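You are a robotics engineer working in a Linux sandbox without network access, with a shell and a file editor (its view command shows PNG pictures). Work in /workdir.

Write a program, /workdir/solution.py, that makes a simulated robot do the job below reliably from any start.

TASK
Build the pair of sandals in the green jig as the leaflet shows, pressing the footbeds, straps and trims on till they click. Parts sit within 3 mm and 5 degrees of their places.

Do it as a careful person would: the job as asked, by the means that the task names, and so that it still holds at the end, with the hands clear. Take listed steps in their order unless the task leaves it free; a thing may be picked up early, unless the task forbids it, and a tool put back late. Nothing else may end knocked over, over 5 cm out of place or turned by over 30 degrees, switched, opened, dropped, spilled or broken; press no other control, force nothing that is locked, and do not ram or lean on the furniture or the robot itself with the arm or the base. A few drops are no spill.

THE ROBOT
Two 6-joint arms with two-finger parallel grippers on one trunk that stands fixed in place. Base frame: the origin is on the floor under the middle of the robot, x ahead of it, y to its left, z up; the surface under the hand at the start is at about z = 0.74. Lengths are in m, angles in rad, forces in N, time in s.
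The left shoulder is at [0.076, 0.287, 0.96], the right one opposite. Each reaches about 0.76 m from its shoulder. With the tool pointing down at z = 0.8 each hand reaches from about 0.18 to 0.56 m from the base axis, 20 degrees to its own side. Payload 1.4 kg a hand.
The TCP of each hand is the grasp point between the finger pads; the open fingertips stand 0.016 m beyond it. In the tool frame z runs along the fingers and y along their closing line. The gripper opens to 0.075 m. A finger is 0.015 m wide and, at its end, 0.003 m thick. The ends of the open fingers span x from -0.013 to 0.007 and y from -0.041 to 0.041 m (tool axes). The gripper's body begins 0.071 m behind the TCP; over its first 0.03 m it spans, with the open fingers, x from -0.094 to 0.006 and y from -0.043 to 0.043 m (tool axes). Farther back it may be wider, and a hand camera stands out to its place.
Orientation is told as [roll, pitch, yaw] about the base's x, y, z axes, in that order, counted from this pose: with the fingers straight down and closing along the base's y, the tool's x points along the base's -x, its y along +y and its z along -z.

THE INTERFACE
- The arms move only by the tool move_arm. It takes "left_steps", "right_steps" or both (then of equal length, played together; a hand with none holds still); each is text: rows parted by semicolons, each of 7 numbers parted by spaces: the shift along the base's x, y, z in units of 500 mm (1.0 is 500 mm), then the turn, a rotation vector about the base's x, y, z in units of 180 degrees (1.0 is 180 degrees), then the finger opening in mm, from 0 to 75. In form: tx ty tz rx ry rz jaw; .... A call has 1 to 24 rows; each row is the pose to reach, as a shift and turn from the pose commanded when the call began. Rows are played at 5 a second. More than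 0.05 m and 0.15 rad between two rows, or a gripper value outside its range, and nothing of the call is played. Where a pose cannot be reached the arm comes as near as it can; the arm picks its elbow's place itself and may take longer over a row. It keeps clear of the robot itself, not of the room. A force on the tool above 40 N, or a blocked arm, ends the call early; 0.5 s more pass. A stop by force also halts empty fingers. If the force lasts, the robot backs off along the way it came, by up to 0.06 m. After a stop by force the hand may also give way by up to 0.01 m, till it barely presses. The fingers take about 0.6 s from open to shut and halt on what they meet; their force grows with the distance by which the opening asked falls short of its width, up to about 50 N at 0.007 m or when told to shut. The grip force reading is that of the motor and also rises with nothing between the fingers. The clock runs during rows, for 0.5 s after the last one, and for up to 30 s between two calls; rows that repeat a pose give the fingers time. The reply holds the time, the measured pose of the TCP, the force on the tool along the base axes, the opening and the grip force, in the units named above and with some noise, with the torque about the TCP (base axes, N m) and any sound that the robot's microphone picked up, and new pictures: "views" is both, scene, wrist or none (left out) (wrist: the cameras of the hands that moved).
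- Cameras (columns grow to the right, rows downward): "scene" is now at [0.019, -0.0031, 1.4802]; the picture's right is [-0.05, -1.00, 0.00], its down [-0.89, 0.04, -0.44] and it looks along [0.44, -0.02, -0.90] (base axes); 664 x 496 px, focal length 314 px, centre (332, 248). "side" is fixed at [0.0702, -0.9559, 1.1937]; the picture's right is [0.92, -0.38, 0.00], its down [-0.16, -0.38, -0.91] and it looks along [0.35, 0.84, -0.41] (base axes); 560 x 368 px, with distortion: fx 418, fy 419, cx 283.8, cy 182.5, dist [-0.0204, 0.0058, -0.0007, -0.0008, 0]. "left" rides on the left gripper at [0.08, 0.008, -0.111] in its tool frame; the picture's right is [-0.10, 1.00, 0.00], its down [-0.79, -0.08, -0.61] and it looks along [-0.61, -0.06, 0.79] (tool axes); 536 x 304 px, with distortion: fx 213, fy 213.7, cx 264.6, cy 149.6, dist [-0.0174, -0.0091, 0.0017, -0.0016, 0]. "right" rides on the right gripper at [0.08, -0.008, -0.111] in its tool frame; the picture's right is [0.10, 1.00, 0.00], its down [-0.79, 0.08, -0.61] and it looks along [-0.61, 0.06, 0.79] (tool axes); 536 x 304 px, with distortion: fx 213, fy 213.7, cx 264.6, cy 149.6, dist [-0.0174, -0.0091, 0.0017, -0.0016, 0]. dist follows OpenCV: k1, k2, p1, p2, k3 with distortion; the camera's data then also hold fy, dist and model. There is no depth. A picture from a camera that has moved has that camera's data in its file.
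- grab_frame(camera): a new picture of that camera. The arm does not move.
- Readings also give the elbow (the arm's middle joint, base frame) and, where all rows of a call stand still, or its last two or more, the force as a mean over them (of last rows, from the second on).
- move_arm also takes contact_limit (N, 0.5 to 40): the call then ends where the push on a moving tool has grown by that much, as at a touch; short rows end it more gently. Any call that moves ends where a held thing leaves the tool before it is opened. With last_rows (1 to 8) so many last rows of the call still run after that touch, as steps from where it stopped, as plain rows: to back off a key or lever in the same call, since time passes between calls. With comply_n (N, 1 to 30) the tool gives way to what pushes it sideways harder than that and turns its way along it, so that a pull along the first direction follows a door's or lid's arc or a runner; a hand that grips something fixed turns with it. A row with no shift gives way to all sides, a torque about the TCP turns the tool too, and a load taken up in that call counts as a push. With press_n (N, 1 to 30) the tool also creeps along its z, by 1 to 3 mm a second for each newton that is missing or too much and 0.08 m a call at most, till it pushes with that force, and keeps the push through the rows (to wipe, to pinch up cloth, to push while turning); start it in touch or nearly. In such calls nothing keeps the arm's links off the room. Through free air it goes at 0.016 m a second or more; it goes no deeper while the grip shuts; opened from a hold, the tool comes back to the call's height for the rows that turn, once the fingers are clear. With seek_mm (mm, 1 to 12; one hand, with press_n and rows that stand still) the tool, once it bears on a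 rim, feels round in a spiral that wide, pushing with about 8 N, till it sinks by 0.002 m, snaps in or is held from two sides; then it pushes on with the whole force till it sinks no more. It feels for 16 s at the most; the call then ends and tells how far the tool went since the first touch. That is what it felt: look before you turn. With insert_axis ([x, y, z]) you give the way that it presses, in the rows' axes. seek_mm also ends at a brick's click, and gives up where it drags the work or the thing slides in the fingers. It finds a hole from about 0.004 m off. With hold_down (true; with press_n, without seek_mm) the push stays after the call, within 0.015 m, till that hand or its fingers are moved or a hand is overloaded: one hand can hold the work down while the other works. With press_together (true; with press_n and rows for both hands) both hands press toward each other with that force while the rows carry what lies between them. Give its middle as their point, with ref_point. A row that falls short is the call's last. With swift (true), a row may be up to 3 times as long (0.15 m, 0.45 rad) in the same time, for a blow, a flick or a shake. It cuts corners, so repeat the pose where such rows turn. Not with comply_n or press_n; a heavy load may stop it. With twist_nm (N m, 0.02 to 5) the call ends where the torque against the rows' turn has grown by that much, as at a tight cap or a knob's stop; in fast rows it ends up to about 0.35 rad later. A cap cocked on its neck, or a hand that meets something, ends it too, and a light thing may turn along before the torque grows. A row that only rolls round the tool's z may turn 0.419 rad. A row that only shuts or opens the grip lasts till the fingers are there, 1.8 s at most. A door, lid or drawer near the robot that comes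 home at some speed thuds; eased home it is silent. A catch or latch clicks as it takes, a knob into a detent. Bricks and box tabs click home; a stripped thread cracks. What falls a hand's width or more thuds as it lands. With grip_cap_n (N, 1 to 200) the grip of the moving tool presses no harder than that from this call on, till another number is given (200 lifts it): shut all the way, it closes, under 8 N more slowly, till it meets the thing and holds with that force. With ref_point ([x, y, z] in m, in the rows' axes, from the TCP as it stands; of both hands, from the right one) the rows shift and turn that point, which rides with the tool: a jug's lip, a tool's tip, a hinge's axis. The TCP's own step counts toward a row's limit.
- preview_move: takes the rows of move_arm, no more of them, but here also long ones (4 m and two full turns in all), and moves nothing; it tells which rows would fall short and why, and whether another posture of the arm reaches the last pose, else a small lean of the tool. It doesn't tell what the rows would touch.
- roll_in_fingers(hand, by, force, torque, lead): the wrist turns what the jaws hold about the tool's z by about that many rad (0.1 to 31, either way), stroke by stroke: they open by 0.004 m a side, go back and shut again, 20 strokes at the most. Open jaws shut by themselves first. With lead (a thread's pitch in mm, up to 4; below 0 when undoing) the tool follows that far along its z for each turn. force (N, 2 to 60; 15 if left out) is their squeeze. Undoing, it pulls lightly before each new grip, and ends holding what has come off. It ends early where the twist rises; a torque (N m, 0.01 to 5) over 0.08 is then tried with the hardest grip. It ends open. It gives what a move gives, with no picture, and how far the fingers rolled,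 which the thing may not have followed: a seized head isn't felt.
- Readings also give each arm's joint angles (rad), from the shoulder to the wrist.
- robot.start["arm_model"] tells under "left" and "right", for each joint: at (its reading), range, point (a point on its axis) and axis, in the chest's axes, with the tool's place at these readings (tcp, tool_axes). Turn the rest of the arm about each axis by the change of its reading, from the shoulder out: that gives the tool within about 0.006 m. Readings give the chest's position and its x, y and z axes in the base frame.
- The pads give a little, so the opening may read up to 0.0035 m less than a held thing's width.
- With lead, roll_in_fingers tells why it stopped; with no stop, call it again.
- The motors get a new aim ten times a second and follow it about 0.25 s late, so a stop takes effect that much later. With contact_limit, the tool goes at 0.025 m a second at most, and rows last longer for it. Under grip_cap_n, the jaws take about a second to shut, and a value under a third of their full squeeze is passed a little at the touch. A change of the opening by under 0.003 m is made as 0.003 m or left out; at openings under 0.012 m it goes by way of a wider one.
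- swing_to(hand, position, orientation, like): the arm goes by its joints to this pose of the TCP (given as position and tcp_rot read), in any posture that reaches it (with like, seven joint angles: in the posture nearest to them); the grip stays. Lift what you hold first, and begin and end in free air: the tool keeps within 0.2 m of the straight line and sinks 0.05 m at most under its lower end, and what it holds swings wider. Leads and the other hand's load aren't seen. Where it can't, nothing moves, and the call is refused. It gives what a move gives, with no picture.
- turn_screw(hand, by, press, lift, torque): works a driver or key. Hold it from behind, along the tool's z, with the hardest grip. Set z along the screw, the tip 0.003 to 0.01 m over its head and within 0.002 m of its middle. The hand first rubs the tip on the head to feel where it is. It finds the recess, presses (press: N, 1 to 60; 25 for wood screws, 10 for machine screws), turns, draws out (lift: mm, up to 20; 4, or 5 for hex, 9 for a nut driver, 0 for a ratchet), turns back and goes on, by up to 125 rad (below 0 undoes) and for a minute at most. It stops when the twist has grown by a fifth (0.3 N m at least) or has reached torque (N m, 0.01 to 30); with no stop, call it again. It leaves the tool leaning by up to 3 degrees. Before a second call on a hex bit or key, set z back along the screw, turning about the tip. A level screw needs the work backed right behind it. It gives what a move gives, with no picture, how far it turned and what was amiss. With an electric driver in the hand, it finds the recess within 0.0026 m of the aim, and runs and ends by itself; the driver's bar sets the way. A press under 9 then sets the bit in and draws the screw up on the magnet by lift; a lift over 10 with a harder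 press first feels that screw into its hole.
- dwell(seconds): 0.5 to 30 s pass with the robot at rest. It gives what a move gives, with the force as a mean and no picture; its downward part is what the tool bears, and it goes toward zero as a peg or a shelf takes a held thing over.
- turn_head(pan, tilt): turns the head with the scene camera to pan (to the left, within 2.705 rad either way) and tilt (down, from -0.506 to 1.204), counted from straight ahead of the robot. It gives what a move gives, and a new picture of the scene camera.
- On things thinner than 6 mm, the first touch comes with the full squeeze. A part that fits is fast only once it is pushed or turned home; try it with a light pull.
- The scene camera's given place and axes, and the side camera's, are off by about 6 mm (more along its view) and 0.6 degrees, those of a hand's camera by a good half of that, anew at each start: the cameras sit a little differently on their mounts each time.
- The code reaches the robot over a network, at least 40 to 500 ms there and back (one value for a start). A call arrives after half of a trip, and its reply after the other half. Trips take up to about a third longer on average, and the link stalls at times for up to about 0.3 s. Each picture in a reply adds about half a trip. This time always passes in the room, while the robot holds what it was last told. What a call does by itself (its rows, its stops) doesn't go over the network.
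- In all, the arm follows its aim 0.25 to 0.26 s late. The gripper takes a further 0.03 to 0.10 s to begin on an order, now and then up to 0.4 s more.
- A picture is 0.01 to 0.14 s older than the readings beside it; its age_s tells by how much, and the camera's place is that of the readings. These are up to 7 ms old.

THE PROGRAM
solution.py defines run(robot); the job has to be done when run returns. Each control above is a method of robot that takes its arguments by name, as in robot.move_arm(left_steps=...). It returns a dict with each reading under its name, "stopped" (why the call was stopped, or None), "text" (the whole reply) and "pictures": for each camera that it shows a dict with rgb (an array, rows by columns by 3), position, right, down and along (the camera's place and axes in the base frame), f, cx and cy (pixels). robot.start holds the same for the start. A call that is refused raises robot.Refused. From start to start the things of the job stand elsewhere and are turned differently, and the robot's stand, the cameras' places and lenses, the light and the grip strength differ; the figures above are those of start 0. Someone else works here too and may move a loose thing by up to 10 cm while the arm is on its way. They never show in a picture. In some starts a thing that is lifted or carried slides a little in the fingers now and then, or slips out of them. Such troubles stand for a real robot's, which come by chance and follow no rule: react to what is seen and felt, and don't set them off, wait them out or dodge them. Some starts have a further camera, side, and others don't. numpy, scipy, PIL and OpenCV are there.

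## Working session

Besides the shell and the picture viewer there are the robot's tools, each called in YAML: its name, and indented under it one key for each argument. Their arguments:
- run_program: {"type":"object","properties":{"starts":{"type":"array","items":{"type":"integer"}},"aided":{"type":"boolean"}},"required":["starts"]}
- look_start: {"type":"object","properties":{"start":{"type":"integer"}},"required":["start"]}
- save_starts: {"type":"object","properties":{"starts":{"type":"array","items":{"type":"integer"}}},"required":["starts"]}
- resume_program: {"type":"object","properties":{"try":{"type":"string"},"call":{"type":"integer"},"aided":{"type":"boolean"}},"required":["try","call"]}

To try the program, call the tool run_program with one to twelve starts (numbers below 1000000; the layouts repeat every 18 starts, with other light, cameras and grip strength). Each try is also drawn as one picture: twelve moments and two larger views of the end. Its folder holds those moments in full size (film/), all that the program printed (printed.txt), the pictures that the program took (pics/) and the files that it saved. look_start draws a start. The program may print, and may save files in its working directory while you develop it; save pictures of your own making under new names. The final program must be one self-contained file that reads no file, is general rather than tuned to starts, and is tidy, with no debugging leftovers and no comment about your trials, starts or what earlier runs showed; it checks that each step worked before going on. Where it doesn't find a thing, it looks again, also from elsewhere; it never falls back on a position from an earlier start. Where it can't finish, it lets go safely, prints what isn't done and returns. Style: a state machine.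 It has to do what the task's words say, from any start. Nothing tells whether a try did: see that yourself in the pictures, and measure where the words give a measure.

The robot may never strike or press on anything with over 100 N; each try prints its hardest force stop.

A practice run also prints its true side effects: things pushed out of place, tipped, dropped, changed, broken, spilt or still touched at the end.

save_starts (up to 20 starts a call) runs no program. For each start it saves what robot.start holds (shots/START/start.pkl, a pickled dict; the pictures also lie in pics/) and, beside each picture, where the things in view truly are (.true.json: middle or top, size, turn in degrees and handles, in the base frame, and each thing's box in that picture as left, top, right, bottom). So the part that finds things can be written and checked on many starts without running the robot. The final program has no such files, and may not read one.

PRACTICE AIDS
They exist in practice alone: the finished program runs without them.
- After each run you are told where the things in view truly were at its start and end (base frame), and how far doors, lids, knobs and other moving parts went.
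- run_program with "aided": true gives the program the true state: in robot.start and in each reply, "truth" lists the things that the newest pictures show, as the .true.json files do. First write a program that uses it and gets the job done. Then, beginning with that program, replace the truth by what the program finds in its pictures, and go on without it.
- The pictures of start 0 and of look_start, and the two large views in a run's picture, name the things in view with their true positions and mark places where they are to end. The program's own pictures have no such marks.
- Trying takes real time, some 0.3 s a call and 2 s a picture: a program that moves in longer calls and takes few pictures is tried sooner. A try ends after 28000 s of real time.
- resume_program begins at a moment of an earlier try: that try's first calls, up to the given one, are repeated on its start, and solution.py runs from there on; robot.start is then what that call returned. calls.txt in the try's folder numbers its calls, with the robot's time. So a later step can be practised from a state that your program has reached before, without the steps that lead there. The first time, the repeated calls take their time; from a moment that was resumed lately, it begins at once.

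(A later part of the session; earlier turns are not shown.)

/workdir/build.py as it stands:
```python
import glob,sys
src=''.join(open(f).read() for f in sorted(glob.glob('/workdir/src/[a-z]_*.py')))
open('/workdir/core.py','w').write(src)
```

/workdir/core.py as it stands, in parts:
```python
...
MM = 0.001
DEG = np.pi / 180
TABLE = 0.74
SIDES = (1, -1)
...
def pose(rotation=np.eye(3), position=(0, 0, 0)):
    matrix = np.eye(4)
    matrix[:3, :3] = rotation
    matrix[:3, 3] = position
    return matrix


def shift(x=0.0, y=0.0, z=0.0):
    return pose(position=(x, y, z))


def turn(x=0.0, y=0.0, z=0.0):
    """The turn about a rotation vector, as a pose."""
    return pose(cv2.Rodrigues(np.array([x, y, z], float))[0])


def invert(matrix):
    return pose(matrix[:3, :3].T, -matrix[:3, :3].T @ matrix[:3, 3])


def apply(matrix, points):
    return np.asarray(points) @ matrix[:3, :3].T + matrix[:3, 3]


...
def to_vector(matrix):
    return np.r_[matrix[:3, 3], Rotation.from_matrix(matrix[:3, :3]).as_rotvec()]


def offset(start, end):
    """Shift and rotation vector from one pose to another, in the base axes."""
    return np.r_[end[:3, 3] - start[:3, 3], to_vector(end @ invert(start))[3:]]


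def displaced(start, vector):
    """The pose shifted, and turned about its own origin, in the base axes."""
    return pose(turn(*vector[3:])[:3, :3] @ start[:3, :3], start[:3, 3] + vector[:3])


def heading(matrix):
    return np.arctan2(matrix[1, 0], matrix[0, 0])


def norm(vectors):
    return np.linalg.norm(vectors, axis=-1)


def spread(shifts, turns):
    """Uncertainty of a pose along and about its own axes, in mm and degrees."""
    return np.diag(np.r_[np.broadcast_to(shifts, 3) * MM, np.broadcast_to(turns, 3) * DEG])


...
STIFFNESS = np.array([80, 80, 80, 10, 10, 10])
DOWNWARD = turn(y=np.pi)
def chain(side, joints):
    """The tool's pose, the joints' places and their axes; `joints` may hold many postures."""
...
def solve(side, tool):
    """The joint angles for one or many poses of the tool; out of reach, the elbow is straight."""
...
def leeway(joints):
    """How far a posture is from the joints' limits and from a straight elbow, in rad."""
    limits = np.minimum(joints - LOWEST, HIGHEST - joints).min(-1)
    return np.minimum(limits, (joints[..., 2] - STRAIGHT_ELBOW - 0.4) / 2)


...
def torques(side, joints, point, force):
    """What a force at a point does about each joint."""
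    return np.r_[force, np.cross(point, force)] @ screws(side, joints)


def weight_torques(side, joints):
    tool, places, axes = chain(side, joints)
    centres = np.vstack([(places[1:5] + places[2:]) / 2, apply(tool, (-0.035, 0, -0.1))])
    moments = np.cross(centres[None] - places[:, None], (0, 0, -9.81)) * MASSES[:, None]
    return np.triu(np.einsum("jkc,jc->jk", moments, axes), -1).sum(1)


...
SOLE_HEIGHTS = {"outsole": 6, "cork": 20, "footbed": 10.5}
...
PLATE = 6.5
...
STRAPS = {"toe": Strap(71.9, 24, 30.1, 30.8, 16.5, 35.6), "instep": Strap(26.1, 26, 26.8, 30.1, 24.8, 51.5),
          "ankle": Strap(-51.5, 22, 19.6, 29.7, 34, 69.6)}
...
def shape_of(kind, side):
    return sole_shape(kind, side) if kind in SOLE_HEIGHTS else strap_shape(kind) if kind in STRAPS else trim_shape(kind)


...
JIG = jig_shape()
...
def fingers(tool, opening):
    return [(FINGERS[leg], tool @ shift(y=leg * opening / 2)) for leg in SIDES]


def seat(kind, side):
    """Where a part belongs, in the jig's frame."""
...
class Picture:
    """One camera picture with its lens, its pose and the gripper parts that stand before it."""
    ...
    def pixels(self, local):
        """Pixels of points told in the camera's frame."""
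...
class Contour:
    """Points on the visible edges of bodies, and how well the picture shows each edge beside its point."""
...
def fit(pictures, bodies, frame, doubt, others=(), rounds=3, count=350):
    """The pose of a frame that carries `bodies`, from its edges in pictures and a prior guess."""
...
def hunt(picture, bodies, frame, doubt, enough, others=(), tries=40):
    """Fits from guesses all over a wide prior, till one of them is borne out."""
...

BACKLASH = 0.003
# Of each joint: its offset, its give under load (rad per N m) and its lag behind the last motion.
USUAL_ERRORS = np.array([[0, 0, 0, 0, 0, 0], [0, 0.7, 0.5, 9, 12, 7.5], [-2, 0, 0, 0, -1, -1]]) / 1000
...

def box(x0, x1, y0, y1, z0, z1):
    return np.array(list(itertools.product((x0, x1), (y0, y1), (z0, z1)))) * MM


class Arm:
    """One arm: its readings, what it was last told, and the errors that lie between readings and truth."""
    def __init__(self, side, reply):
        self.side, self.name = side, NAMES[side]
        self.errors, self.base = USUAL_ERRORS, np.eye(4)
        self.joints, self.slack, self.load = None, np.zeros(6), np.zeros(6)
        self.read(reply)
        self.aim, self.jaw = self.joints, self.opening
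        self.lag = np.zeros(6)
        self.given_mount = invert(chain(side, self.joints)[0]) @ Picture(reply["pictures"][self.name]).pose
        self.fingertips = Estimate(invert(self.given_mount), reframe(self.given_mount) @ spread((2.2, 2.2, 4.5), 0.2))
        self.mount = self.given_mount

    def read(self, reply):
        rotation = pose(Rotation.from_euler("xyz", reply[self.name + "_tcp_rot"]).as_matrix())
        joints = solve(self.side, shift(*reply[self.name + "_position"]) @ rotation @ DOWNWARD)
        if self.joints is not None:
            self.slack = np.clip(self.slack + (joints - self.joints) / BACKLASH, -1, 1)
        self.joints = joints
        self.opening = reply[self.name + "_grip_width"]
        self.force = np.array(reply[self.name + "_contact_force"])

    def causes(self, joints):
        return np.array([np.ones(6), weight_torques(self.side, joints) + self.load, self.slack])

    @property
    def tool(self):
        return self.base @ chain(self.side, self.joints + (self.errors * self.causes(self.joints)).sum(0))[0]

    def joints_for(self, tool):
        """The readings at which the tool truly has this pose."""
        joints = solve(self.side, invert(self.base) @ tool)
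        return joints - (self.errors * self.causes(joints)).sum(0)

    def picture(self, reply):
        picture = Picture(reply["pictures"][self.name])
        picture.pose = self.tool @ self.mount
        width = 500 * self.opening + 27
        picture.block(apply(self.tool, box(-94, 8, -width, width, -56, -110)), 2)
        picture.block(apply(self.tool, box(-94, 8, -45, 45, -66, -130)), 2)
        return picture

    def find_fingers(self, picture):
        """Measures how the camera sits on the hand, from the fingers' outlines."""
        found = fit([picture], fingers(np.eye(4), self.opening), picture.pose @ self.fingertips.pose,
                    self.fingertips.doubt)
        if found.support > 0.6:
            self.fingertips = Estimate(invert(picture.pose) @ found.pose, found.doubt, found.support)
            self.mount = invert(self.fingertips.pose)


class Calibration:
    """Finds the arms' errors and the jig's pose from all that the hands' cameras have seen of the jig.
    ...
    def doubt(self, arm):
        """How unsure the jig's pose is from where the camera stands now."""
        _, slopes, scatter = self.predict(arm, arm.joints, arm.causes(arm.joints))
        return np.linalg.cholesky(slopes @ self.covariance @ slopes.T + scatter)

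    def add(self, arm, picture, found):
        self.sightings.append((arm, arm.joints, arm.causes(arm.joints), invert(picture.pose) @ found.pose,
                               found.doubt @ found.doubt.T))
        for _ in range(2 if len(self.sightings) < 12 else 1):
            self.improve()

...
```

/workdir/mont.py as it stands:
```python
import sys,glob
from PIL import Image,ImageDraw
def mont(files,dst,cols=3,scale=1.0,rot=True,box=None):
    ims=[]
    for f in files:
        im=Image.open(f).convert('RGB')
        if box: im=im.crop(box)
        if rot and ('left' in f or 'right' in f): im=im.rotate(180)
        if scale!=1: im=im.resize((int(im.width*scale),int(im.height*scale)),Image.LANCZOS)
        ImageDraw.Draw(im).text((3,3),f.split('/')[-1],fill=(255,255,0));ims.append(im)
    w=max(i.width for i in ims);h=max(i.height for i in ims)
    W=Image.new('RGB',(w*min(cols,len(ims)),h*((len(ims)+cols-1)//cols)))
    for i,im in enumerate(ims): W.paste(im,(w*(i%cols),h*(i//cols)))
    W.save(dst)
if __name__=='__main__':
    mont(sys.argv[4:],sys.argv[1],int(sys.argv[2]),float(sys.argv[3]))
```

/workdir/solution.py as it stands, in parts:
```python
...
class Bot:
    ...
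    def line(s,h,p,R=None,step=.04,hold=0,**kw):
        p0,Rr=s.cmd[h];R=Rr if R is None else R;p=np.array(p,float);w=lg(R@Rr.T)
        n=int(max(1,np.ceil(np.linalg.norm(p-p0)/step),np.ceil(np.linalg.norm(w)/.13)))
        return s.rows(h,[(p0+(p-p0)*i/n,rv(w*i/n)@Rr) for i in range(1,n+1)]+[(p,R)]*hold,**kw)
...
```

```bash
cd /workdir && python3 - <<'E'
s=open('src/f_arm.py').read()
s=s.replace('''

def box(''','''# The same for how far the readings trail the command, and how much that scatters from move to move.
USUAL_LAGS = np.array([[0, 0, 0, 0, 0, 0], [0, 0, 0, 0, 0, 0], [2.2, 7, 5, 3, 0.8, 3]]) / 1000
LAG_SPREADS = np.array([[5, 6, 6, 6, 6, 6], [0, 1.5, 2, 5, 5, 5], [1, 3, 3, 2, 1, 1.5]]) / 1000
LAG_SCATTER = np.array([1, 2, 3.5, 2.5, 1, 1]) / 1000


def box(''')
s=s.replace('''        self.errors, self.base = USUAL_ERRORS, np.eye(4)
''','''        self.errors, self.base, self.local = USUAL_ERRORS, np.eye(4), np.eye(4)
''')
s=s.replace('''        self.aim, self.jaw = self.joints, self.opening
        self.lag = np.zeros(6)
''','''        self.aim, self.jaw = self.joints, min(self.opening, WIDEST)
        self.lags, self.lag_covariance = USUAL_LAGS, LAG_SPREADS.T[:, None] ** 2 * np.eye(3)
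''')
s=s.replace('BACKLASH = 0.003\n','WIDEST = 0.075\nBACKLASH = 0.003\n')
a=s.index('    def causes(');b=s.index('    def picture(')
s=s[:a]+'''    def causes(self, joints):
        slack = np.clip(self.slack + (joints - self.joints) / BACKLASH, -1, 1)
        return np.array([np.ones(6), weight_torques(self.side, joints) + self.load, slack])

    @property
    def tool(self):
        joints = self.joints + (self.errors * self.causes(self.joints)).sum(0)
        return self.local @ self.base @ chain(self.side, joints)[0]

    def joints_for(self, tool):
        """The readings at which the tool truly has this pose."""
        true = solve(self.side, invert(self.local @ self.base) @ tool)
        joints = true - (self.errors * self.causes(self.joints)).sum(0)
        return true - (self.errors * self.causes(joints)).sum(0)

    def aim_for(self, joints):
        return joints + (self.lags * self.causes(joints)).sum(0)

    def learn_lag(self):
        """A Kalman step for each joint, after a move through free air."""
        causes = self.causes(self.joints).T
        self.lag_covariance[:, 0, 0] += (0.3 * LAG_SCATTER) ** 2
        pull = np.einsum("jab,jb->ja", self.lag_covariance, causes)
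        gain = pull / ((pull * causes).sum(1) + LAG_SCATTER ** 2)[:, None]
        miss = np.clip(self.aim - self.aim_for(self.joints), -0.02, 0.02)
        self.lags = self.lags + (gain * miss[:, None]).T
        self.lag_covariance = self.lag_covariance - gain[:, :, None] * pull[:, None]

'''+s[b:]
s+='''

# ---------------------------------------------------------------- moving

class Rig:
    """The robot's controls, told in true poses."""

    def __init__(self, robot):
        self.robot = robot
        self.arms = {side: Arm(side, robot.start) for side in SIDES}
        self.clicks = 0

    def call(self, control, **arguments):
        reply = getattr(self.robot, control)(**arguments)
        for arm in self.arms.values():
            arm.read(reply)
        self.clicks += reply["text"].count("click")
        return reply

    def play(self, arm, postures, **options):
        """Sends postures as rows, and returns the last reply."""
        for first in range(0, len(postures), 24):
            batch = postures[first:first + 24]
            start, *tools = chain(arm.side, [arm.aim, *batch])[0]
            rows = [[*offset(start, tool) / np.repeat((0.5, np.pi), 3), arm.jaw / MM] for tool in tools]
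            text = "; ".join(" ".join(f"{value:.6f}" for value in row) for row in rows)
            reply = self.call("move_arm", **{arm.name + "_steps": text}, **options)
            arm.aim = batch[-1]
            if reply["stopped"]:
                arm.aim = arm.aim_for(arm.joints)
                break
        return reply

    def sweep(self, arm, aims, pace=0.04, **options):
        """Goes through these commands, by the joints, in rows of at most `pace`."""
        postures = [arm.aim]
        for aim in aims:
            tools = chain(arm.side, np.linspace(postures[-1], aim, 21))[0]
            steps = np.array([offset(a, b) for a, b in zip(tools, tools[1:])])
            count = 20 * max(norm(steps[:, :3]).max() / pace, norm(steps[:, 3:]).max() / 0.135)
            postures += list(np.linspace(postures[-1], aim, int(count) + 2)[1:])
        return self.play(arm, postures[1:], **options)

    def glide(self, arm, tool, pace=0.02, free=True, **options):
        """Goes to a pose in a straight line."""
        start = arm.tool
        way = offset(start, tool)
        shares = np.linspace(0, 1, int(max(norm(way[:3]) / 0.02, norm(way[3:]) / 0.1)) + 2)[1:]
        reply = self.sweep(arm, [arm.aim_for(arm.joints_for(displaced(start, way * share))) for share in shares],
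                           pace, **options)
        if free and not reply["stopped"]:
            arm.learn_lag()
        return reply

    def steer(self, arm, tool, across=1 * MM, upright=2 * MM, tries=4, pace=0.02):
        """Glides to a pose, and corrects till it is near enough."""
        for _ in range(tries):
            self.glide(arm, tool, pace)
            miss = offset(arm.tool, tool)
            if norm(miss[:2]) < across and abs(miss[2]) < upright:
                break

    def grip(self, arm, opening):
        arm.jaw = opening
        self.play(arm, [arm.aim] * 3)

    def bear_down(self, arm, point, force, pace=0.008):
        """Sets the command so far beyond the present posture that the hand pushes straight down on a point."""
        arm.load = np.zeros(6)
        resting = arm.aim_for(arm.joints)
        load = torques(arm.side, arm.joints, apply(invert(arm.base), point), (0, 0, force))
        reply = self.sweep(arm, [resting - load / STIFFNESS], pace)
        arm.load = load
        return reply

    def look(self, arm):
        return arm.picture(self.call("grab_frame", camera=arm.name))
'''
open('src/f_arm.py','w').write(s)
E
cat > x/dev.py <<'E'

# ---- dev helpers
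import pickle,time,os
np.set_printoptions(precision=1,suppress=True,linewidth=200)
KIND={'toe strap':'toe','instep strap':'instep','ankle strap':'ankle','leather flower':'flower','dress buckle':'buckle','dome stud':'dome'}
def true_part(t):
    n=t['name'];k=KIND.get(n) or n.split()[1];side=-1 if n.startswith('right') else 1
    T=shift(*t['centre'])@turn(z=(t['yaw']+90)*DEG)
    if k in STRAPS and t['tilt']>45: T=T@turn(z=np.pi)@turn(y=np.pi/2)
    return k,side,T@shift(z=-t['size'][2]/2)
class Tap:
    def __init__(s,robot): s.r=robot;s.start=robot.start;s.Refused=robot.Refused;s.log=[dict(n='start',a={},o=dict(robot.start))];s.last=robot.start
    def __getattr__(s,n):
        def f(**a):
            o=getattr(s.r,n)(**a);s.last=o;s.log.append(dict(n=n,a=a,o=dict(o)));return o
        return f
    def save(s): pickle.dump(s.log,open('log.pkl','wb'))
def draw(P,bodies,r=75,z=3,others=(),centre=None,count=900):
    c=Contour(P,bodies,others,count)
    u=centre if centre is not None else (c.pixels.min(0)+c.pixels.max(0))/2 if len(c.pixels) else P.centre
    rx,ry=(r,r) if np.isscalar(r) else r
    M=np.array([[-z,0,rx*z+u[0]*z],[0,-z,ry*z+u[1]*z]],float)
    im=cv2.warpAffine(np.clip(P.rgb,0,255).astype(np.uint8),M,(int(2*rx*z),int(2*ry*z)),flags=cv2.INTER_CUBIC)
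    if len(c.pixels):
      for p in c.pixels@M[:,:2].T+M[:,2]:
        x,y=np.rint(p).astype(int)
        if 0<=x<im.shape[1] and 0<=y<im.shape[0]: im[y,x]=(0,255,255)
    return im
E
cat > x/e6.py <<'E'
I4=np.eye(4)
PARK={s:shift(.12,.6*s,1.0)@turn(z=1.3*s)@DOWNWARD for s in SIDES}
def grasp(x,y,z,yaw,tilt): return shift(x*MM,y*MM,z*MM+5.7*MM*abs(np.sin(tilt)))@turn(z=yaw)@turn(y=-tilt)@DOWNWARD@shift(z=-15.8*MM)
class X:
    def __init__(s,robot):
        s.rig=Rig(robot);s.placed=[];s.n=0
        s.truth=[true_part(t) for t in robot.start['truth']]
    def travel(s,a,T):
        a.local=I4;assert leeway(a.joints_for(T))>0,(a.joints_for(T));s.rig.sweep(a,[a.aim_for(a.joints_for(T))]);a.learn_lag()
    def save(s,P,bodies,others=()):
        s.n+=1;cv2.imwrite('o%03d.png'%s.n,draw(P,bodies,(200,130),2,others,centre=(268,150),count=1500)[...,::-1])
    def locate(s,a,P,others=(),add=True):
        a.local=I4;P.pose=a.tool@a.mount;C=s.C;O=fingers(a.tool,a.opening)+[(S,a.tool@T) for S,T in others]
        B=[(JIG,I4)]+s.placed
        f=hunt(P,B,C.jig,C.doubt(a)*1.5,.7,O) if sum(x[0] is a for x in C.sightings)<2 else fit([P],B,C.jig,C.doubt(a)*3,O,count=700)
        if f.support>.5:
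            rel=invert(a.tool)@f.pose;e=offset(a.tool,C.jig@invert(rel))*1000
            if add: C.add(a,P,f)
            a.local=C.jig@invert(rel)@invert(a.tool);P.pose=a.tool@a.mount
            return f.support,e
        return f.support,None
    def setup(s):
        rig=s.rig;st=rig.robot.start
        for a in rig.arms.values(): a.find_fingers(a.picture(st));s.travel(a,PARK[a.side])
        P=Picture(rig.call('turn_head',pan=0.,tilt=1.)['pictures']['scene'])
        b=cv2.GaussianBlur(P.rgb,(0,0),1.5);v,u=np.nonzero((b[...,1]>b[...,0]*1.02)&(b[...,1]>b[...,2]*.95)&(b[...,1]>60))
        d=np.c_[(np.c_[u,v]-P.centre)/P.focal,np.ones(len(u))]@P.pose[:3,:3].T;Q=P.pose[:3,3]+d*((.746-P.pose[2,3])/d[:,2])[:,None]
        Q=Q[(abs(Q[:,1])<.25)&(Q[:,0]>.2)&(Q[:,0]<.75)];m=np.median(Q,0)
        for i in range(5): m=Q[(abs(Q-m)<.15).all(1)].mean(0)
        f=fit([P],[(JIG,I4)],shift(*m[:2],TABLE+PLATE*MM),spread((10,10,.01),(.01,.01,2)));print('jig',f.support,to_vector(f.pose)*1000)
        s.C=Calibration(list(rig.arms.values()),shift(*f.pose[:2,3],TABLE+PLATE*MM)@turn(z=heading(f.pose)))
        for a in rig.arms.values():
            for x,y,z,yaw,t in [(-.08,.06,.16,0,.15),(-.06,-.05,.1,-.6,.3),(-.1,.05,.08,.5,.1),(0,.08,.1,-1,.25),(-.04,0,.07,0,.4)]:
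                T=s.C.jig@shift(x,y*a.side,z)@turn(z=yaw*a.side)@turn(y=-t)@DOWNWARD
                if leeway(a.joints_for(T))<.03: print('skip');continue
                s.travel(a,T);P=rig.look(a);r=s.locate(a,P)
            print(a.name,r);s.travel(a,a.tool@shift(z=-.1));s.travel(a,PARK[a.side])
    def pick(s,a,k,side,T,G,jaw=.075):
        rig=s.rig;S=shape_of(k,side);a.jaw=jaw
        s.travel(a,shift(z=.13)@T@G);rig.glide(a,shift(z=.05)@T@G)
        P=rig.look(a);f=hunt(P,[(S,I4)],T,spread((12,12,2),(.5,.5,2)),.7,fingers(a.tool,a.opening),10);T=f.pose
        rig.steer(a,shift(z=.018)@T@G)
        P=rig.look(a);f=fit([P],[(S,I4)],T,spread((2,2,1.5),(.5,.5,1)),fingers(a.tool,a.opening));T=f.pose;s.save(P,[(S,T)],fingers(a.tool,a.opening))
        rig.steer(a,T@G,upright=.7*MM,pace=.006)
        H=invert(a.tool)@T;print('pick',k,'%.2f'%f.support,'miss',offset(T@G,a.tool)*1000,'z',T[2,3]*1000)
        rig.grip(a,0);rig.glide(a,shift(z=.1)@a.tool,.015)
        P=rig.look(a);f=fit([P],[(S,I4)],a.tool@H,spread((2,2,1),(2,2,3)),fingers(a.tool,a.opening));s.save(P,[(S,f.pose)],fingers(a.tool,a.opening))
        print('  held w=%.1f sup %.2f'%(a.opening*1000,f.support),to_vector(invert(a.tool@H)@f.pose)*1000)
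        return invert(a.tool)@f.pose
    def where(s,a,k,side,H,goal,add=True):
        S=shape_of(k,side);P=s.rig.look(a);r=s.locate(a,P,[(S,H)],add);W=[(JIG,s.C.jig)]+[(q,s.C.jig@T) for q,T in s.placed]
        f=fit([P],[(S,I4)],a.tool@H,spread(.7,1),fingers(a.tool,a.opening)+W);s.save(P,[(S,f.pose)]+W,fingers(a.tool,a.opening))
        print('  look: jig %.2f'%r[0],r[1],'held %.2f'%f.support,to_vector(invert(a.tool@H)@f.pose)*1000,'rel',to_vector(invert(goal)@f.pose)*1000)
        return invert(a.tool)@f.pose
    def place(s,a,k,side,H,entry,offsets,forces,target=None):
        rig=s.rig;goal=s.C.jig@(seat(k,side) if target is None else target);rel=lambda:to_vector(invert(goal)@a.tool@H)*1000
        at=lambda x,y,z:goal@shift(x*MM,y*MM,z*MM)@invert(H)
        s.travel(a,at(0,0,110 if k in SOLE_HEIGHTS else 70));rig.steer(a,at(0,0,entry+12))
        H=s.where(a,k,side,H,goal)
        for x,y in offsets:
            rig.steer(a,at(x,y,entry+5),across=.5*MM)
            if (x,y)==offsets[0]: H=s.where(a,k,side,H,goal);rig.steer(a,at(x,y,entry+3),across=.5*MM)
            r0=rel();rig.glide(a,at(x,y,-2),.003,free=False);print(' try',x,y,r0[:3],'->',rel(),a.force)
            if rel()[2]<entry-3: break
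        c=rig.clicks
        for F in forces:
            o=rig.bear_down(a,(a.tool@H)[:3,3]+[a.tool[0,3]-(a.tool@H)[0,3] if k in SOLE_HEIGHTS else 0,0,0],F);print('  F',F,rel(),a.force,o['stopped'] or '',[l for l in o['text'].split('\n') if not l.startswith(('left','right','ch','head','clock'))])
            if rig.clicks>c: break
        rig.bear_down(a,a.tool[:3,3],0.5,.02);H=s.where(a,k,side,H,goal,False);a.load=np.zeros(6)
        T=a.tool@H;rig.grip(a,min(a.opening+.014,.075));rig.glide(a,shift(z=.045)@a.tool,.01)
        S=shape_of(k,side);P=rig.look(a);s.locate(a,P,[(S,invert(a.tool)@T)]);W=[(JIG,s.C.jig)]+[(q,s.C.jig@T) for q,T in s.placed]
        f=fit([P],[(S,I4)],T,spread(1.5,1),fingers(a.tool,a.opening)+W);s.save(P,[(S,f.pose)]+W,fingers(a.tool,a.opening));print('  placed %.2f'%f.support,to_vector(invert(goal)@f.pose)*1000)
        s.placed.append((S,invert(s.C.jig)@f.pose));rig.glide(a,shift(z=.07)@a.tool);return s.placed[-1][1]
    def find(s,k,side=None,i=0): return [T for kk,sd,T in s.truth if kk==k and side in(None,sd)][i]
    def checkpoint(s,name):
        r=s.rig.robot;s.rig.robot=None;pickle.dump(s,open('/tmp/ck_%s.pkl'%name,'wb')) if 0 else 0;s.rig.robot=r;print('== checkpoint',name,len(r.log)-1)
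def run(robot):
    robot=Tap(robot);x=X(robot);L,R=x.rig.arms[1],x.rig.arms[-1]
    try:
        x.setup()
        H=x.pick(L,'outsole',1,x.find('outsole',1),grasp(-24,4,.5,3*DEG,.2))
        T=x.place(L,'outsole',1,H,5,[(0,0)],[2]);x.travel(L,PARK[1]);x.checkpoint('outsole')
        H=x.pick(R,'cork',1,x.find('cork',1),grasp(-24,4,6,3*DEG,.3))
        T=x.place(R,'cork',1,H,29,[(3,0),(2,0),(1,0),(0,0),(0,.7),(0,-.7)],[2,5],T@shift(z=.006));x.travel(R,PARK[-1]);x.checkpoint('cork')
        H=x.pick(L,'footbed',1,x.find('footbed',1),grasp(-24,4,1.5,3*DEG,.35))
        T=x.place(L,'footbed',1,H,9,[(3,0),(2,0),(1,0),(0,0),(0,.7),(0,-.7)],[2,5,10,15,20,25,30,35],T@shift(z=.02));x.checkpoint('footbed')
        H=x.pick(L,'instep',1,x.find('instep'),grasp(0,0,14,0,.15))
        T=x.place(L,'instep',1,H,7.6,[(0,3),(0,2),(0,1),(0,0),(.7,0),(-.7,0)],[2,5,10,15,20,25,30,35],T@invert(seat('footbed',1))@seat('instep',1));x.checkpoint('instep')
        B=x.find('buckle');B=B@turn(z=np.pi) if abs(heading(B))>np.pi/2 else B
        H=x.pick(L,'buckle',1,B,grasp(0,0,1.5,0,.15),.05)
        T=x.place(L,'buckle',1,H,4.8,[(0,3),(0,2),(0,1),(0,0),(.7,0),(-.7,0)],[2,5,10,15,20,25,30,35],T@invert(seat('instep',1))@seat('buckle',1))
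        x.travel(L,PARK[1])
    finally: robot.save()
E
python3 build.py; cat core.py x/dev.py x/e6.py > solution.py; python3 -c "import solution"
```

```text
(no output)
```

run_program:
  starts: [3]
  aided: true

```text
start 3: the program crashed; ended at 14 s after 5 calls; force stops 0; side effects: none; picture: runs/010_start3/film.png
truly, at the start (base frame, m): left outsole middle [0.447, 0.193, 0.757], turned -79.0 degrees; left cork platform middle [0.468, -0.3, 0.75], turned -90.0 degrees; right outsole middle [0.457, -0.181, 0.757], turned -88.0 degrees; right cork platform middle [0.52, 0.337, 0.75], turned -86.0 degrees; left footbed middle [0.567, 0.485, 0.745], turned -76.0 degrees; toe strap middle [0.269, 0.359, 0.752], turned -57.0 degrees; leather flower middle [0.353, 0.355, 0.745], turned 125.0 degrees; instep strap middle [0.295, 0.244, 0.769], turned -90.0 degrees; dress buckle middle [0.251, 0.257, 0.744], turned 88.0 degrees; ankle strap middle [0.262, 0.515, 0.751], turned -52.0 degrees; dome stud middle [0.278, 0.043, 0.746], turned -61.0 degrees; right footbed middle [0.567, -0.418, 0.745], turned -97.0 degrees; toe strap middle [0.269, -0.173, 0.752], turned -64.0 degrees; leather flower middle [0.313, -0.363, 0.745], turned 131.0 degrees; instep strap middle [0.375, -0.522, 0.753], turned 178.0 degrees; dress buckle middle [0.267, 0.148, 0.744], turned -23.0 degrees
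truly, at the end (base frame, m): left outsole middle [0.447, 0.193, 0.757], turned -79.0 degrees; left cork platform middle [0.468, -0.3, 0.75], turned -90.0 degrees; right outsole middle [0.457, -0.181, 0.757], turned -88.0 degrees; right cork platform middle [0.52, 0.337, 0.75], turned -86.0 degrees; left footbed middle [0.567, 0.485, 0.745], turned -76.0 degrees; toe strap middle [0.269, 0.359, 0.752], turned -57.0 degrees; leather flower middle [0.353, 0.355, 0.745], turned 125.0 degrees; instep strap middle [0.295, 0.244, 0.769], turned -90.0 degrees; dress buckle middle [0.251, 0.257, 0.744], turned 88.0 degrees; ankle strap middle [0.262, 0.515, 0.751], turned -52.0 degrees; dome stud middle [0.278, 0.043, 0.746], turned -61.0 degrees; right footbed middle [0.567, -0.418, 0.745], turned -97.0 degrees; toe strap middle [0.269, -0.173, 0.752], turned -64.0 degrees; leather flower middle [0.313, -0.363, 0.745], turned 131.0 degrees; instep strap middle [0.375, -0.522, 0.753], turned 178.0 degrees; dress buckle middle [0.267, 0.148, 0.744], turned -23.0 degrees
jig 0.7399979136168533 [448.6  27.8 746.5  -0.    0.   -1.4]
Traceback (most recent call last):
  File "solution.py", line 981, in run
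    x.setup()
    ~~~~~~~^^
  File "solution.py", line 937, in setup
    s.travel(a,T);P=rig.look(a);r=s.locate(a,P)
                    ~~~~~~~~^^^
  File "solution.py", line 873, in look
    return arm.picture(self.call("grab_frame", camera=arm.name))
                       ~~~~~~~~~^^^^^^^^^^^^^^^^^^^^^^^^^^^^^^^
  File "solution.py", line 812, in call
    arm.read(reply)
    ~~~~~~~~^^^^^^^
  File "solution.py", line 683, in read
    rotation = pose(Rotation.from_euler("xyz", reply[self.name + "_tcp_rot"]).as_matrix())
                                               ~~~~~^^^^^^^^^^^^^^^^^^^^^^^^
KeyError: 'left_tcp_rot'
```

```bash
cd /workdir && python3 - <<'E'
s=open('src/f_arm.py').read()
s=s.replace('''        joints = solve(self.side, shift(*reply[self.name + "_position"]) @ rotation @ DOWNWARD)
        if self.joints is not None:
            self.slack = np.clip(self.slack + (joints - self.joints) / BACKLASH, -1, 1)
        self.joints = joints
        self.opening = reply[self.name + "_grip_width"]
        self.force = np.array(reply[self.name + "_contact_force"])
''','''        self.follow(shift(*reply[self.name + "_position"]) @ rotation @ DOWNWARD)
        self.opening = reply[self.name + "_grip_width"]
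        self.force = np.array(reply[self.name + "_contact_force"])

    def follow(self, reading):
        joints = solve(self.side, reading)
        if self.joints is not None:
            self.slack = np.clip(self.slack + (joints - self.joints) / BACKLASH, -1, 1)
        self.joints = joints
''')
s=s.replace('''        picture.pose = self.tool @ self.mount
''','''        self.follow(picture.pose @ invert(self.given_mount))
        picture.pose = self.tool @ self.mount
''')
s=s.replace('self.call("grab_frame", camera=arm.name)','self.robot.grab_frame(camera=arm.name)')
open('src/f_arm.py','w').write(s)
E
python3 build.py; cat core.py x/dev.py x/e6.py > solution.py; python3 -c "
import pickle
L=pickle.load(open('runs/010_start3/log.pkl','rb'));o=L[-1]['o'];print({k:(v if k!='pictures' else {a:b for a,b in v['left'].items() if a!='rgb'}) for k,v in o.items() if k!='truth'})"
```

```text
{'stopped': None, 'text': 'taken', 'taken': '', 'pictures': {'position': array([0.2705, 0.0963, 1.0058]), 'right': array([0.099 , 0.9951, 0.0047]), 'down': array([ 0.6828, -0.0714,  0.727 ]), 'along': array([ 0.7238, -0.0687, -0.6866]), 'f': 213.0, 'cx': 264.6, 'cy': 149.6, 'fy': 213.7, 'dist': array([-0.0174, -0.0091,  0.0017, -0.0016,  0.    ]), 'model': 'radial', 'age_s': 0.107}}
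```

run_program:
  starts: [3]
  aided: true

```text
start 3: the program crashed; ended at 129 s after 78 calls; force stops 0; side effects: sp riser left is still touched; picture: runs/011_start3/film.png
truly, at the start (base frame, m): left outsole middle [0.447, 0.193, 0.757], turned -79.0 degrees; left cork platform middle [0.468, -0.3, 0.75], turned -90.0 degrees; right outsole middle [0.457, -0.181, 0.757], turned -88.0 degrees; right cork platform middle [0.52, 0.337, 0.75], turned -86.0 degrees; left footbed middle [0.567, 0.485, 0.745], turned -76.0 degrees; toe strap middle [0.269, 0.359, 0.752], turned -57.0 degrees; leather flower middle [0.353, 0.355, 0.745], turned 125.0 degrees; instep strap middle [0.295, 0.244, 0.769], turned -90.0 degrees; dress buckle middle [0.251, 0.257, 0.744], turned 88.0 degrees; ankle strap middle [0.262, 0.515, 0.751], turned -52.0 degrees; dome stud middle [0.278, 0.043, 0.746], turned -61.0 degrees; right footbed middle [0.567, -0.418, 0.745], turned -97.0 degrees; toe strap middle [0.269, -0.173, 0.752], turned -64.0 degrees; leather flower middle [0.313, -0.363, 0.745], turned 131.0 degrees; instep strap middle [0.375, -0.522, 0.753], turned 178.0 degrees; dress buckle middle [0.267, 0.148, 0.744], turned -23.0 degrees
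truly, at the end (base frame, m): left outsole middle [0.558, 0.112, 0.781], turned 104.0 degrees; left cork platform middle [0.462, -0.3, 0.845], turned -90.0 degrees; right outsole middle [0.457, -0.181, 0.757], turned -88.0 degrees; right cork platform middle [0.52, 0.337, 0.75], turned -86.0 degrees; left footbed middle [0.567, 0.485, 0.745], turned -76.0 degrees; toe strap middle [0.269, 0.359, 0.752], turned -57.0 degrees; leather flower middle [0.353, 0.355, 0.745], turned 125.0 degrees; instep strap middle [0.295, 0.244, 0.769], turned -90.0 degrees; dress buckle middle [0.251, 0.257, 0.744], turned 88.0 degrees; ankle strap middle [0.262, 0.515, 0.751], turned -52.0 degrees; dome stud middle [0.278, 0.043, 0.746], turned -61.0 degrees; right footbed middle [0.567, -0.418, 0.745], turned -97.0 degrees; toe strap middle [0.269, -0.173, 0.752], turned -64.0 degrees; leather flower middle [0.313, -0.363, 0.745], turned 131.0 degrees; instep strap middle [0.375, -0.522, 0.753], turned 178.0 degrees; dress buckle middle [0.267, 0.148, 0.744], turned -23.0 degrees
jig 0.7443117500584391 [448.7  27.6 746.5  -0.    0.   -4.7]
left (np.float64(0.8831428215540874), array([-0.5, -0. , -0.3, -0.1, -2.4,  2.3]))
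right (np.float64(0.8906272126045834), array([-0.5, -0.1,  0.1, -3.9,  0.2, -1. ]))
pick outsole 0.93 miss [-0.2  0.1 -0.5  0.2 -0.  -2.9] z 742.097430339044
  held w=0.0 sup 0.07 [ -0.3  -2.    0.3  -9.6  31.5 115.2]
  look: jig 0.86 [-1.2 -2.8  1.  -6.1  1.  -2.8] held 0.02 [ 0.   0.3 -0.  -1.  -0.   3.4] rel [ -3.3 -15.5  22.8 -52.1   2.1 -10.6]
  look: jig 0.88 [-1.4 -0.9 -0.1 -1.3  2.2 -1.9] held 0.33 [  0.2   0.7  -0.3   0.5   0.1 -24.3] rel [ -6.4   7.1   4.1  13.9  24.6 -20.9]
 try 0 0 [-0.4  3.2  7.9] -> [-5.3  3.5  0.6  9.3 15.5  0.6] [-5.3  3.4  8.8]
  F 2 [-5.   3.7  1.3 10.4 13.9  0.9] [-1.5 -0.5  6.7]  []
  look: jig 0.86 [-1.1 -1.1  0.1 -0.8  1.2 -2.4] held 0.45 [ 0.9 -1.5  0.5 11.8 11.4  3.1] rel [-4.3  1.7  1.5 22.1 24.5  4.9]
  placed 0.45 [-3.5  1.1  1.7 23.1 28.8 -0.4]
== checkpoint outsole 63
pick cork 0.78 miss [ 1.3  0.2  1.4 -2.2 -5.   0.2] z 738.7785820852146
  held w=55.8 sup 0.71 [  0.3  -0.4   0.  -14.7  -0.8   1.2]
Traceback (most recent call last):
  File "solution.py", line 989, in run
    T=x.place(R,'cork',1,H,29,[(3,0),(2,0),(1,0),(0,0),(0,.7),(0,-.7)],[2,5],T@shift(z=.006));x.travel(R,PARK[-1]);x.checkpoint('cork')
  File "solution.py", line 963, in place
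    s.travel(a,at(0,0,110 if k in SOLE_HEIGHTS else 70));rig.steer(a,at(0,0,entry+12))
    ~~~~~~~~^^^^^^^^^^^^^^^^^^^^^^^^^^^^^^^^^^^^^^^^^^^^
  File "solution.py", line 914, in travel
    a.local=I4;assert leeway(a.joints_for(T))>0,(a.joints_for(T));s.rig.sweep(a,[a.aim_for(a.joints_for(T))]);a.learn_lag()
                      ^^^^^^^^^^^^^^^^^^^^^^^^^
AssertionError: [ 0.8  1.2 -1.3  1.5 -0.2  0.8]
```

```bash
cd /workdir && python3 mont.py v/a.png 3 0.6 runs/011_start3/o00[1-8].png; python3 - <<'E'
import pickle,numpy as np
L=pickle.load(open('runs/011_start3/log.pkl','rb'))
for i,e in enumerate(L[38:56],38):
    o=e['o']
    if 'left_position' in o: print(i,e['n'],len(e['a'].get('left_steps','').split(';')),o['left_position'],o['left_grip_width'],o['left_finger_force'],o['left_contact_force'],o['stopped'],[l for l in o['text'].split('\n') if not l.startswith(('left','right','ch','head','clock'))])
    else: print(i,e['n'],[(t['centre'],t['yaw'],t['tilt']) for t in o['truth'] if t['name']=='left outsole'])
E
```

```text
38 move_arm 10 [0.4687, 0.2162, 0.861] 0.0 43.8 [-0.2, 0.4, 0.5] stopped in row 10 (left hand): the held thing left the tool; the commanded pose is now the measured one ['stopped in row 10 (left hand): the held thing left the tool; the commanded pose is now the measured one']
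39 grab_frame [([0.528, 0.144, 0.76], 122.0, 156)]
40 move_arm 4 [0.4235, 0.0844, 0.8689] 0.0 43.8 [2.0, -1.3, -0.2] None []
41 move_arm 6 [0.4236, 0.0735, 0.7871] 0.0 43.9 [-1.9, -2.1, 4.3] None []
42 move_arm 1 [0.424, 0.0729, 0.7862] 0.0 44.2 [-1.1, -2.2, 4.6] None []
43 move_arm 1 [0.4242, 0.0725, 0.785] 0.0 43.5 [-4.9, -0.5, 7.2] None []
44 move_arm 1 [0.4239, 0.0727, 0.7843] 0.0 43.6 [-2.6, -2.8, 6.6] None []
45 grab_frame [([0.53, 0.138, 0.77], 128.0, 135)]
46 move_arm 1 [0.4208, 0.0774, 0.7773] 0.0 43.8 [-5.5, -0.5, 10.7] None []
47 move_arm 1 [0.4215, 0.078, 0.7776] 0.0 43.7 [-3.8, -2.4, 7.5] None []
48 move_arm 1 [0.421, 0.0912, 0.7687] 0.0 43.2 [-4.7, 1.2, 5.2] None []
49 move_arm 1 [0.4211, 0.0917, 0.7686] 0.0 43.9 [-2.3, -1.1, 3.2] None []
50 grab_frame [([0.544, 0.118, 0.8], 121.0, 136)]
51 move_arm 1 [0.4215, 0.0908, 0.7686] 0.0 43.8 [-4.3, 1.0, 4.8] None []
52 move_arm 1 [0.4266, 0.0871, 0.7722] 0.0 43.8 [-0.1, -1.6, 5.0] None []
53 move_arm 1 [0.426, 0.0868, 0.7715] 0.0 43.7 [-4.9, 1.9, 5.1] None []
54 move_arm 1 [0.4263, 0.0866, 0.7716] 0.0 44.1 [-1.4, 0.2, 5.5] None []
55 move_arm 5 [0.4213, 0.0866, 0.7645] 0.0 44.1 [-5.3, 3.4, 8.8] None []
```

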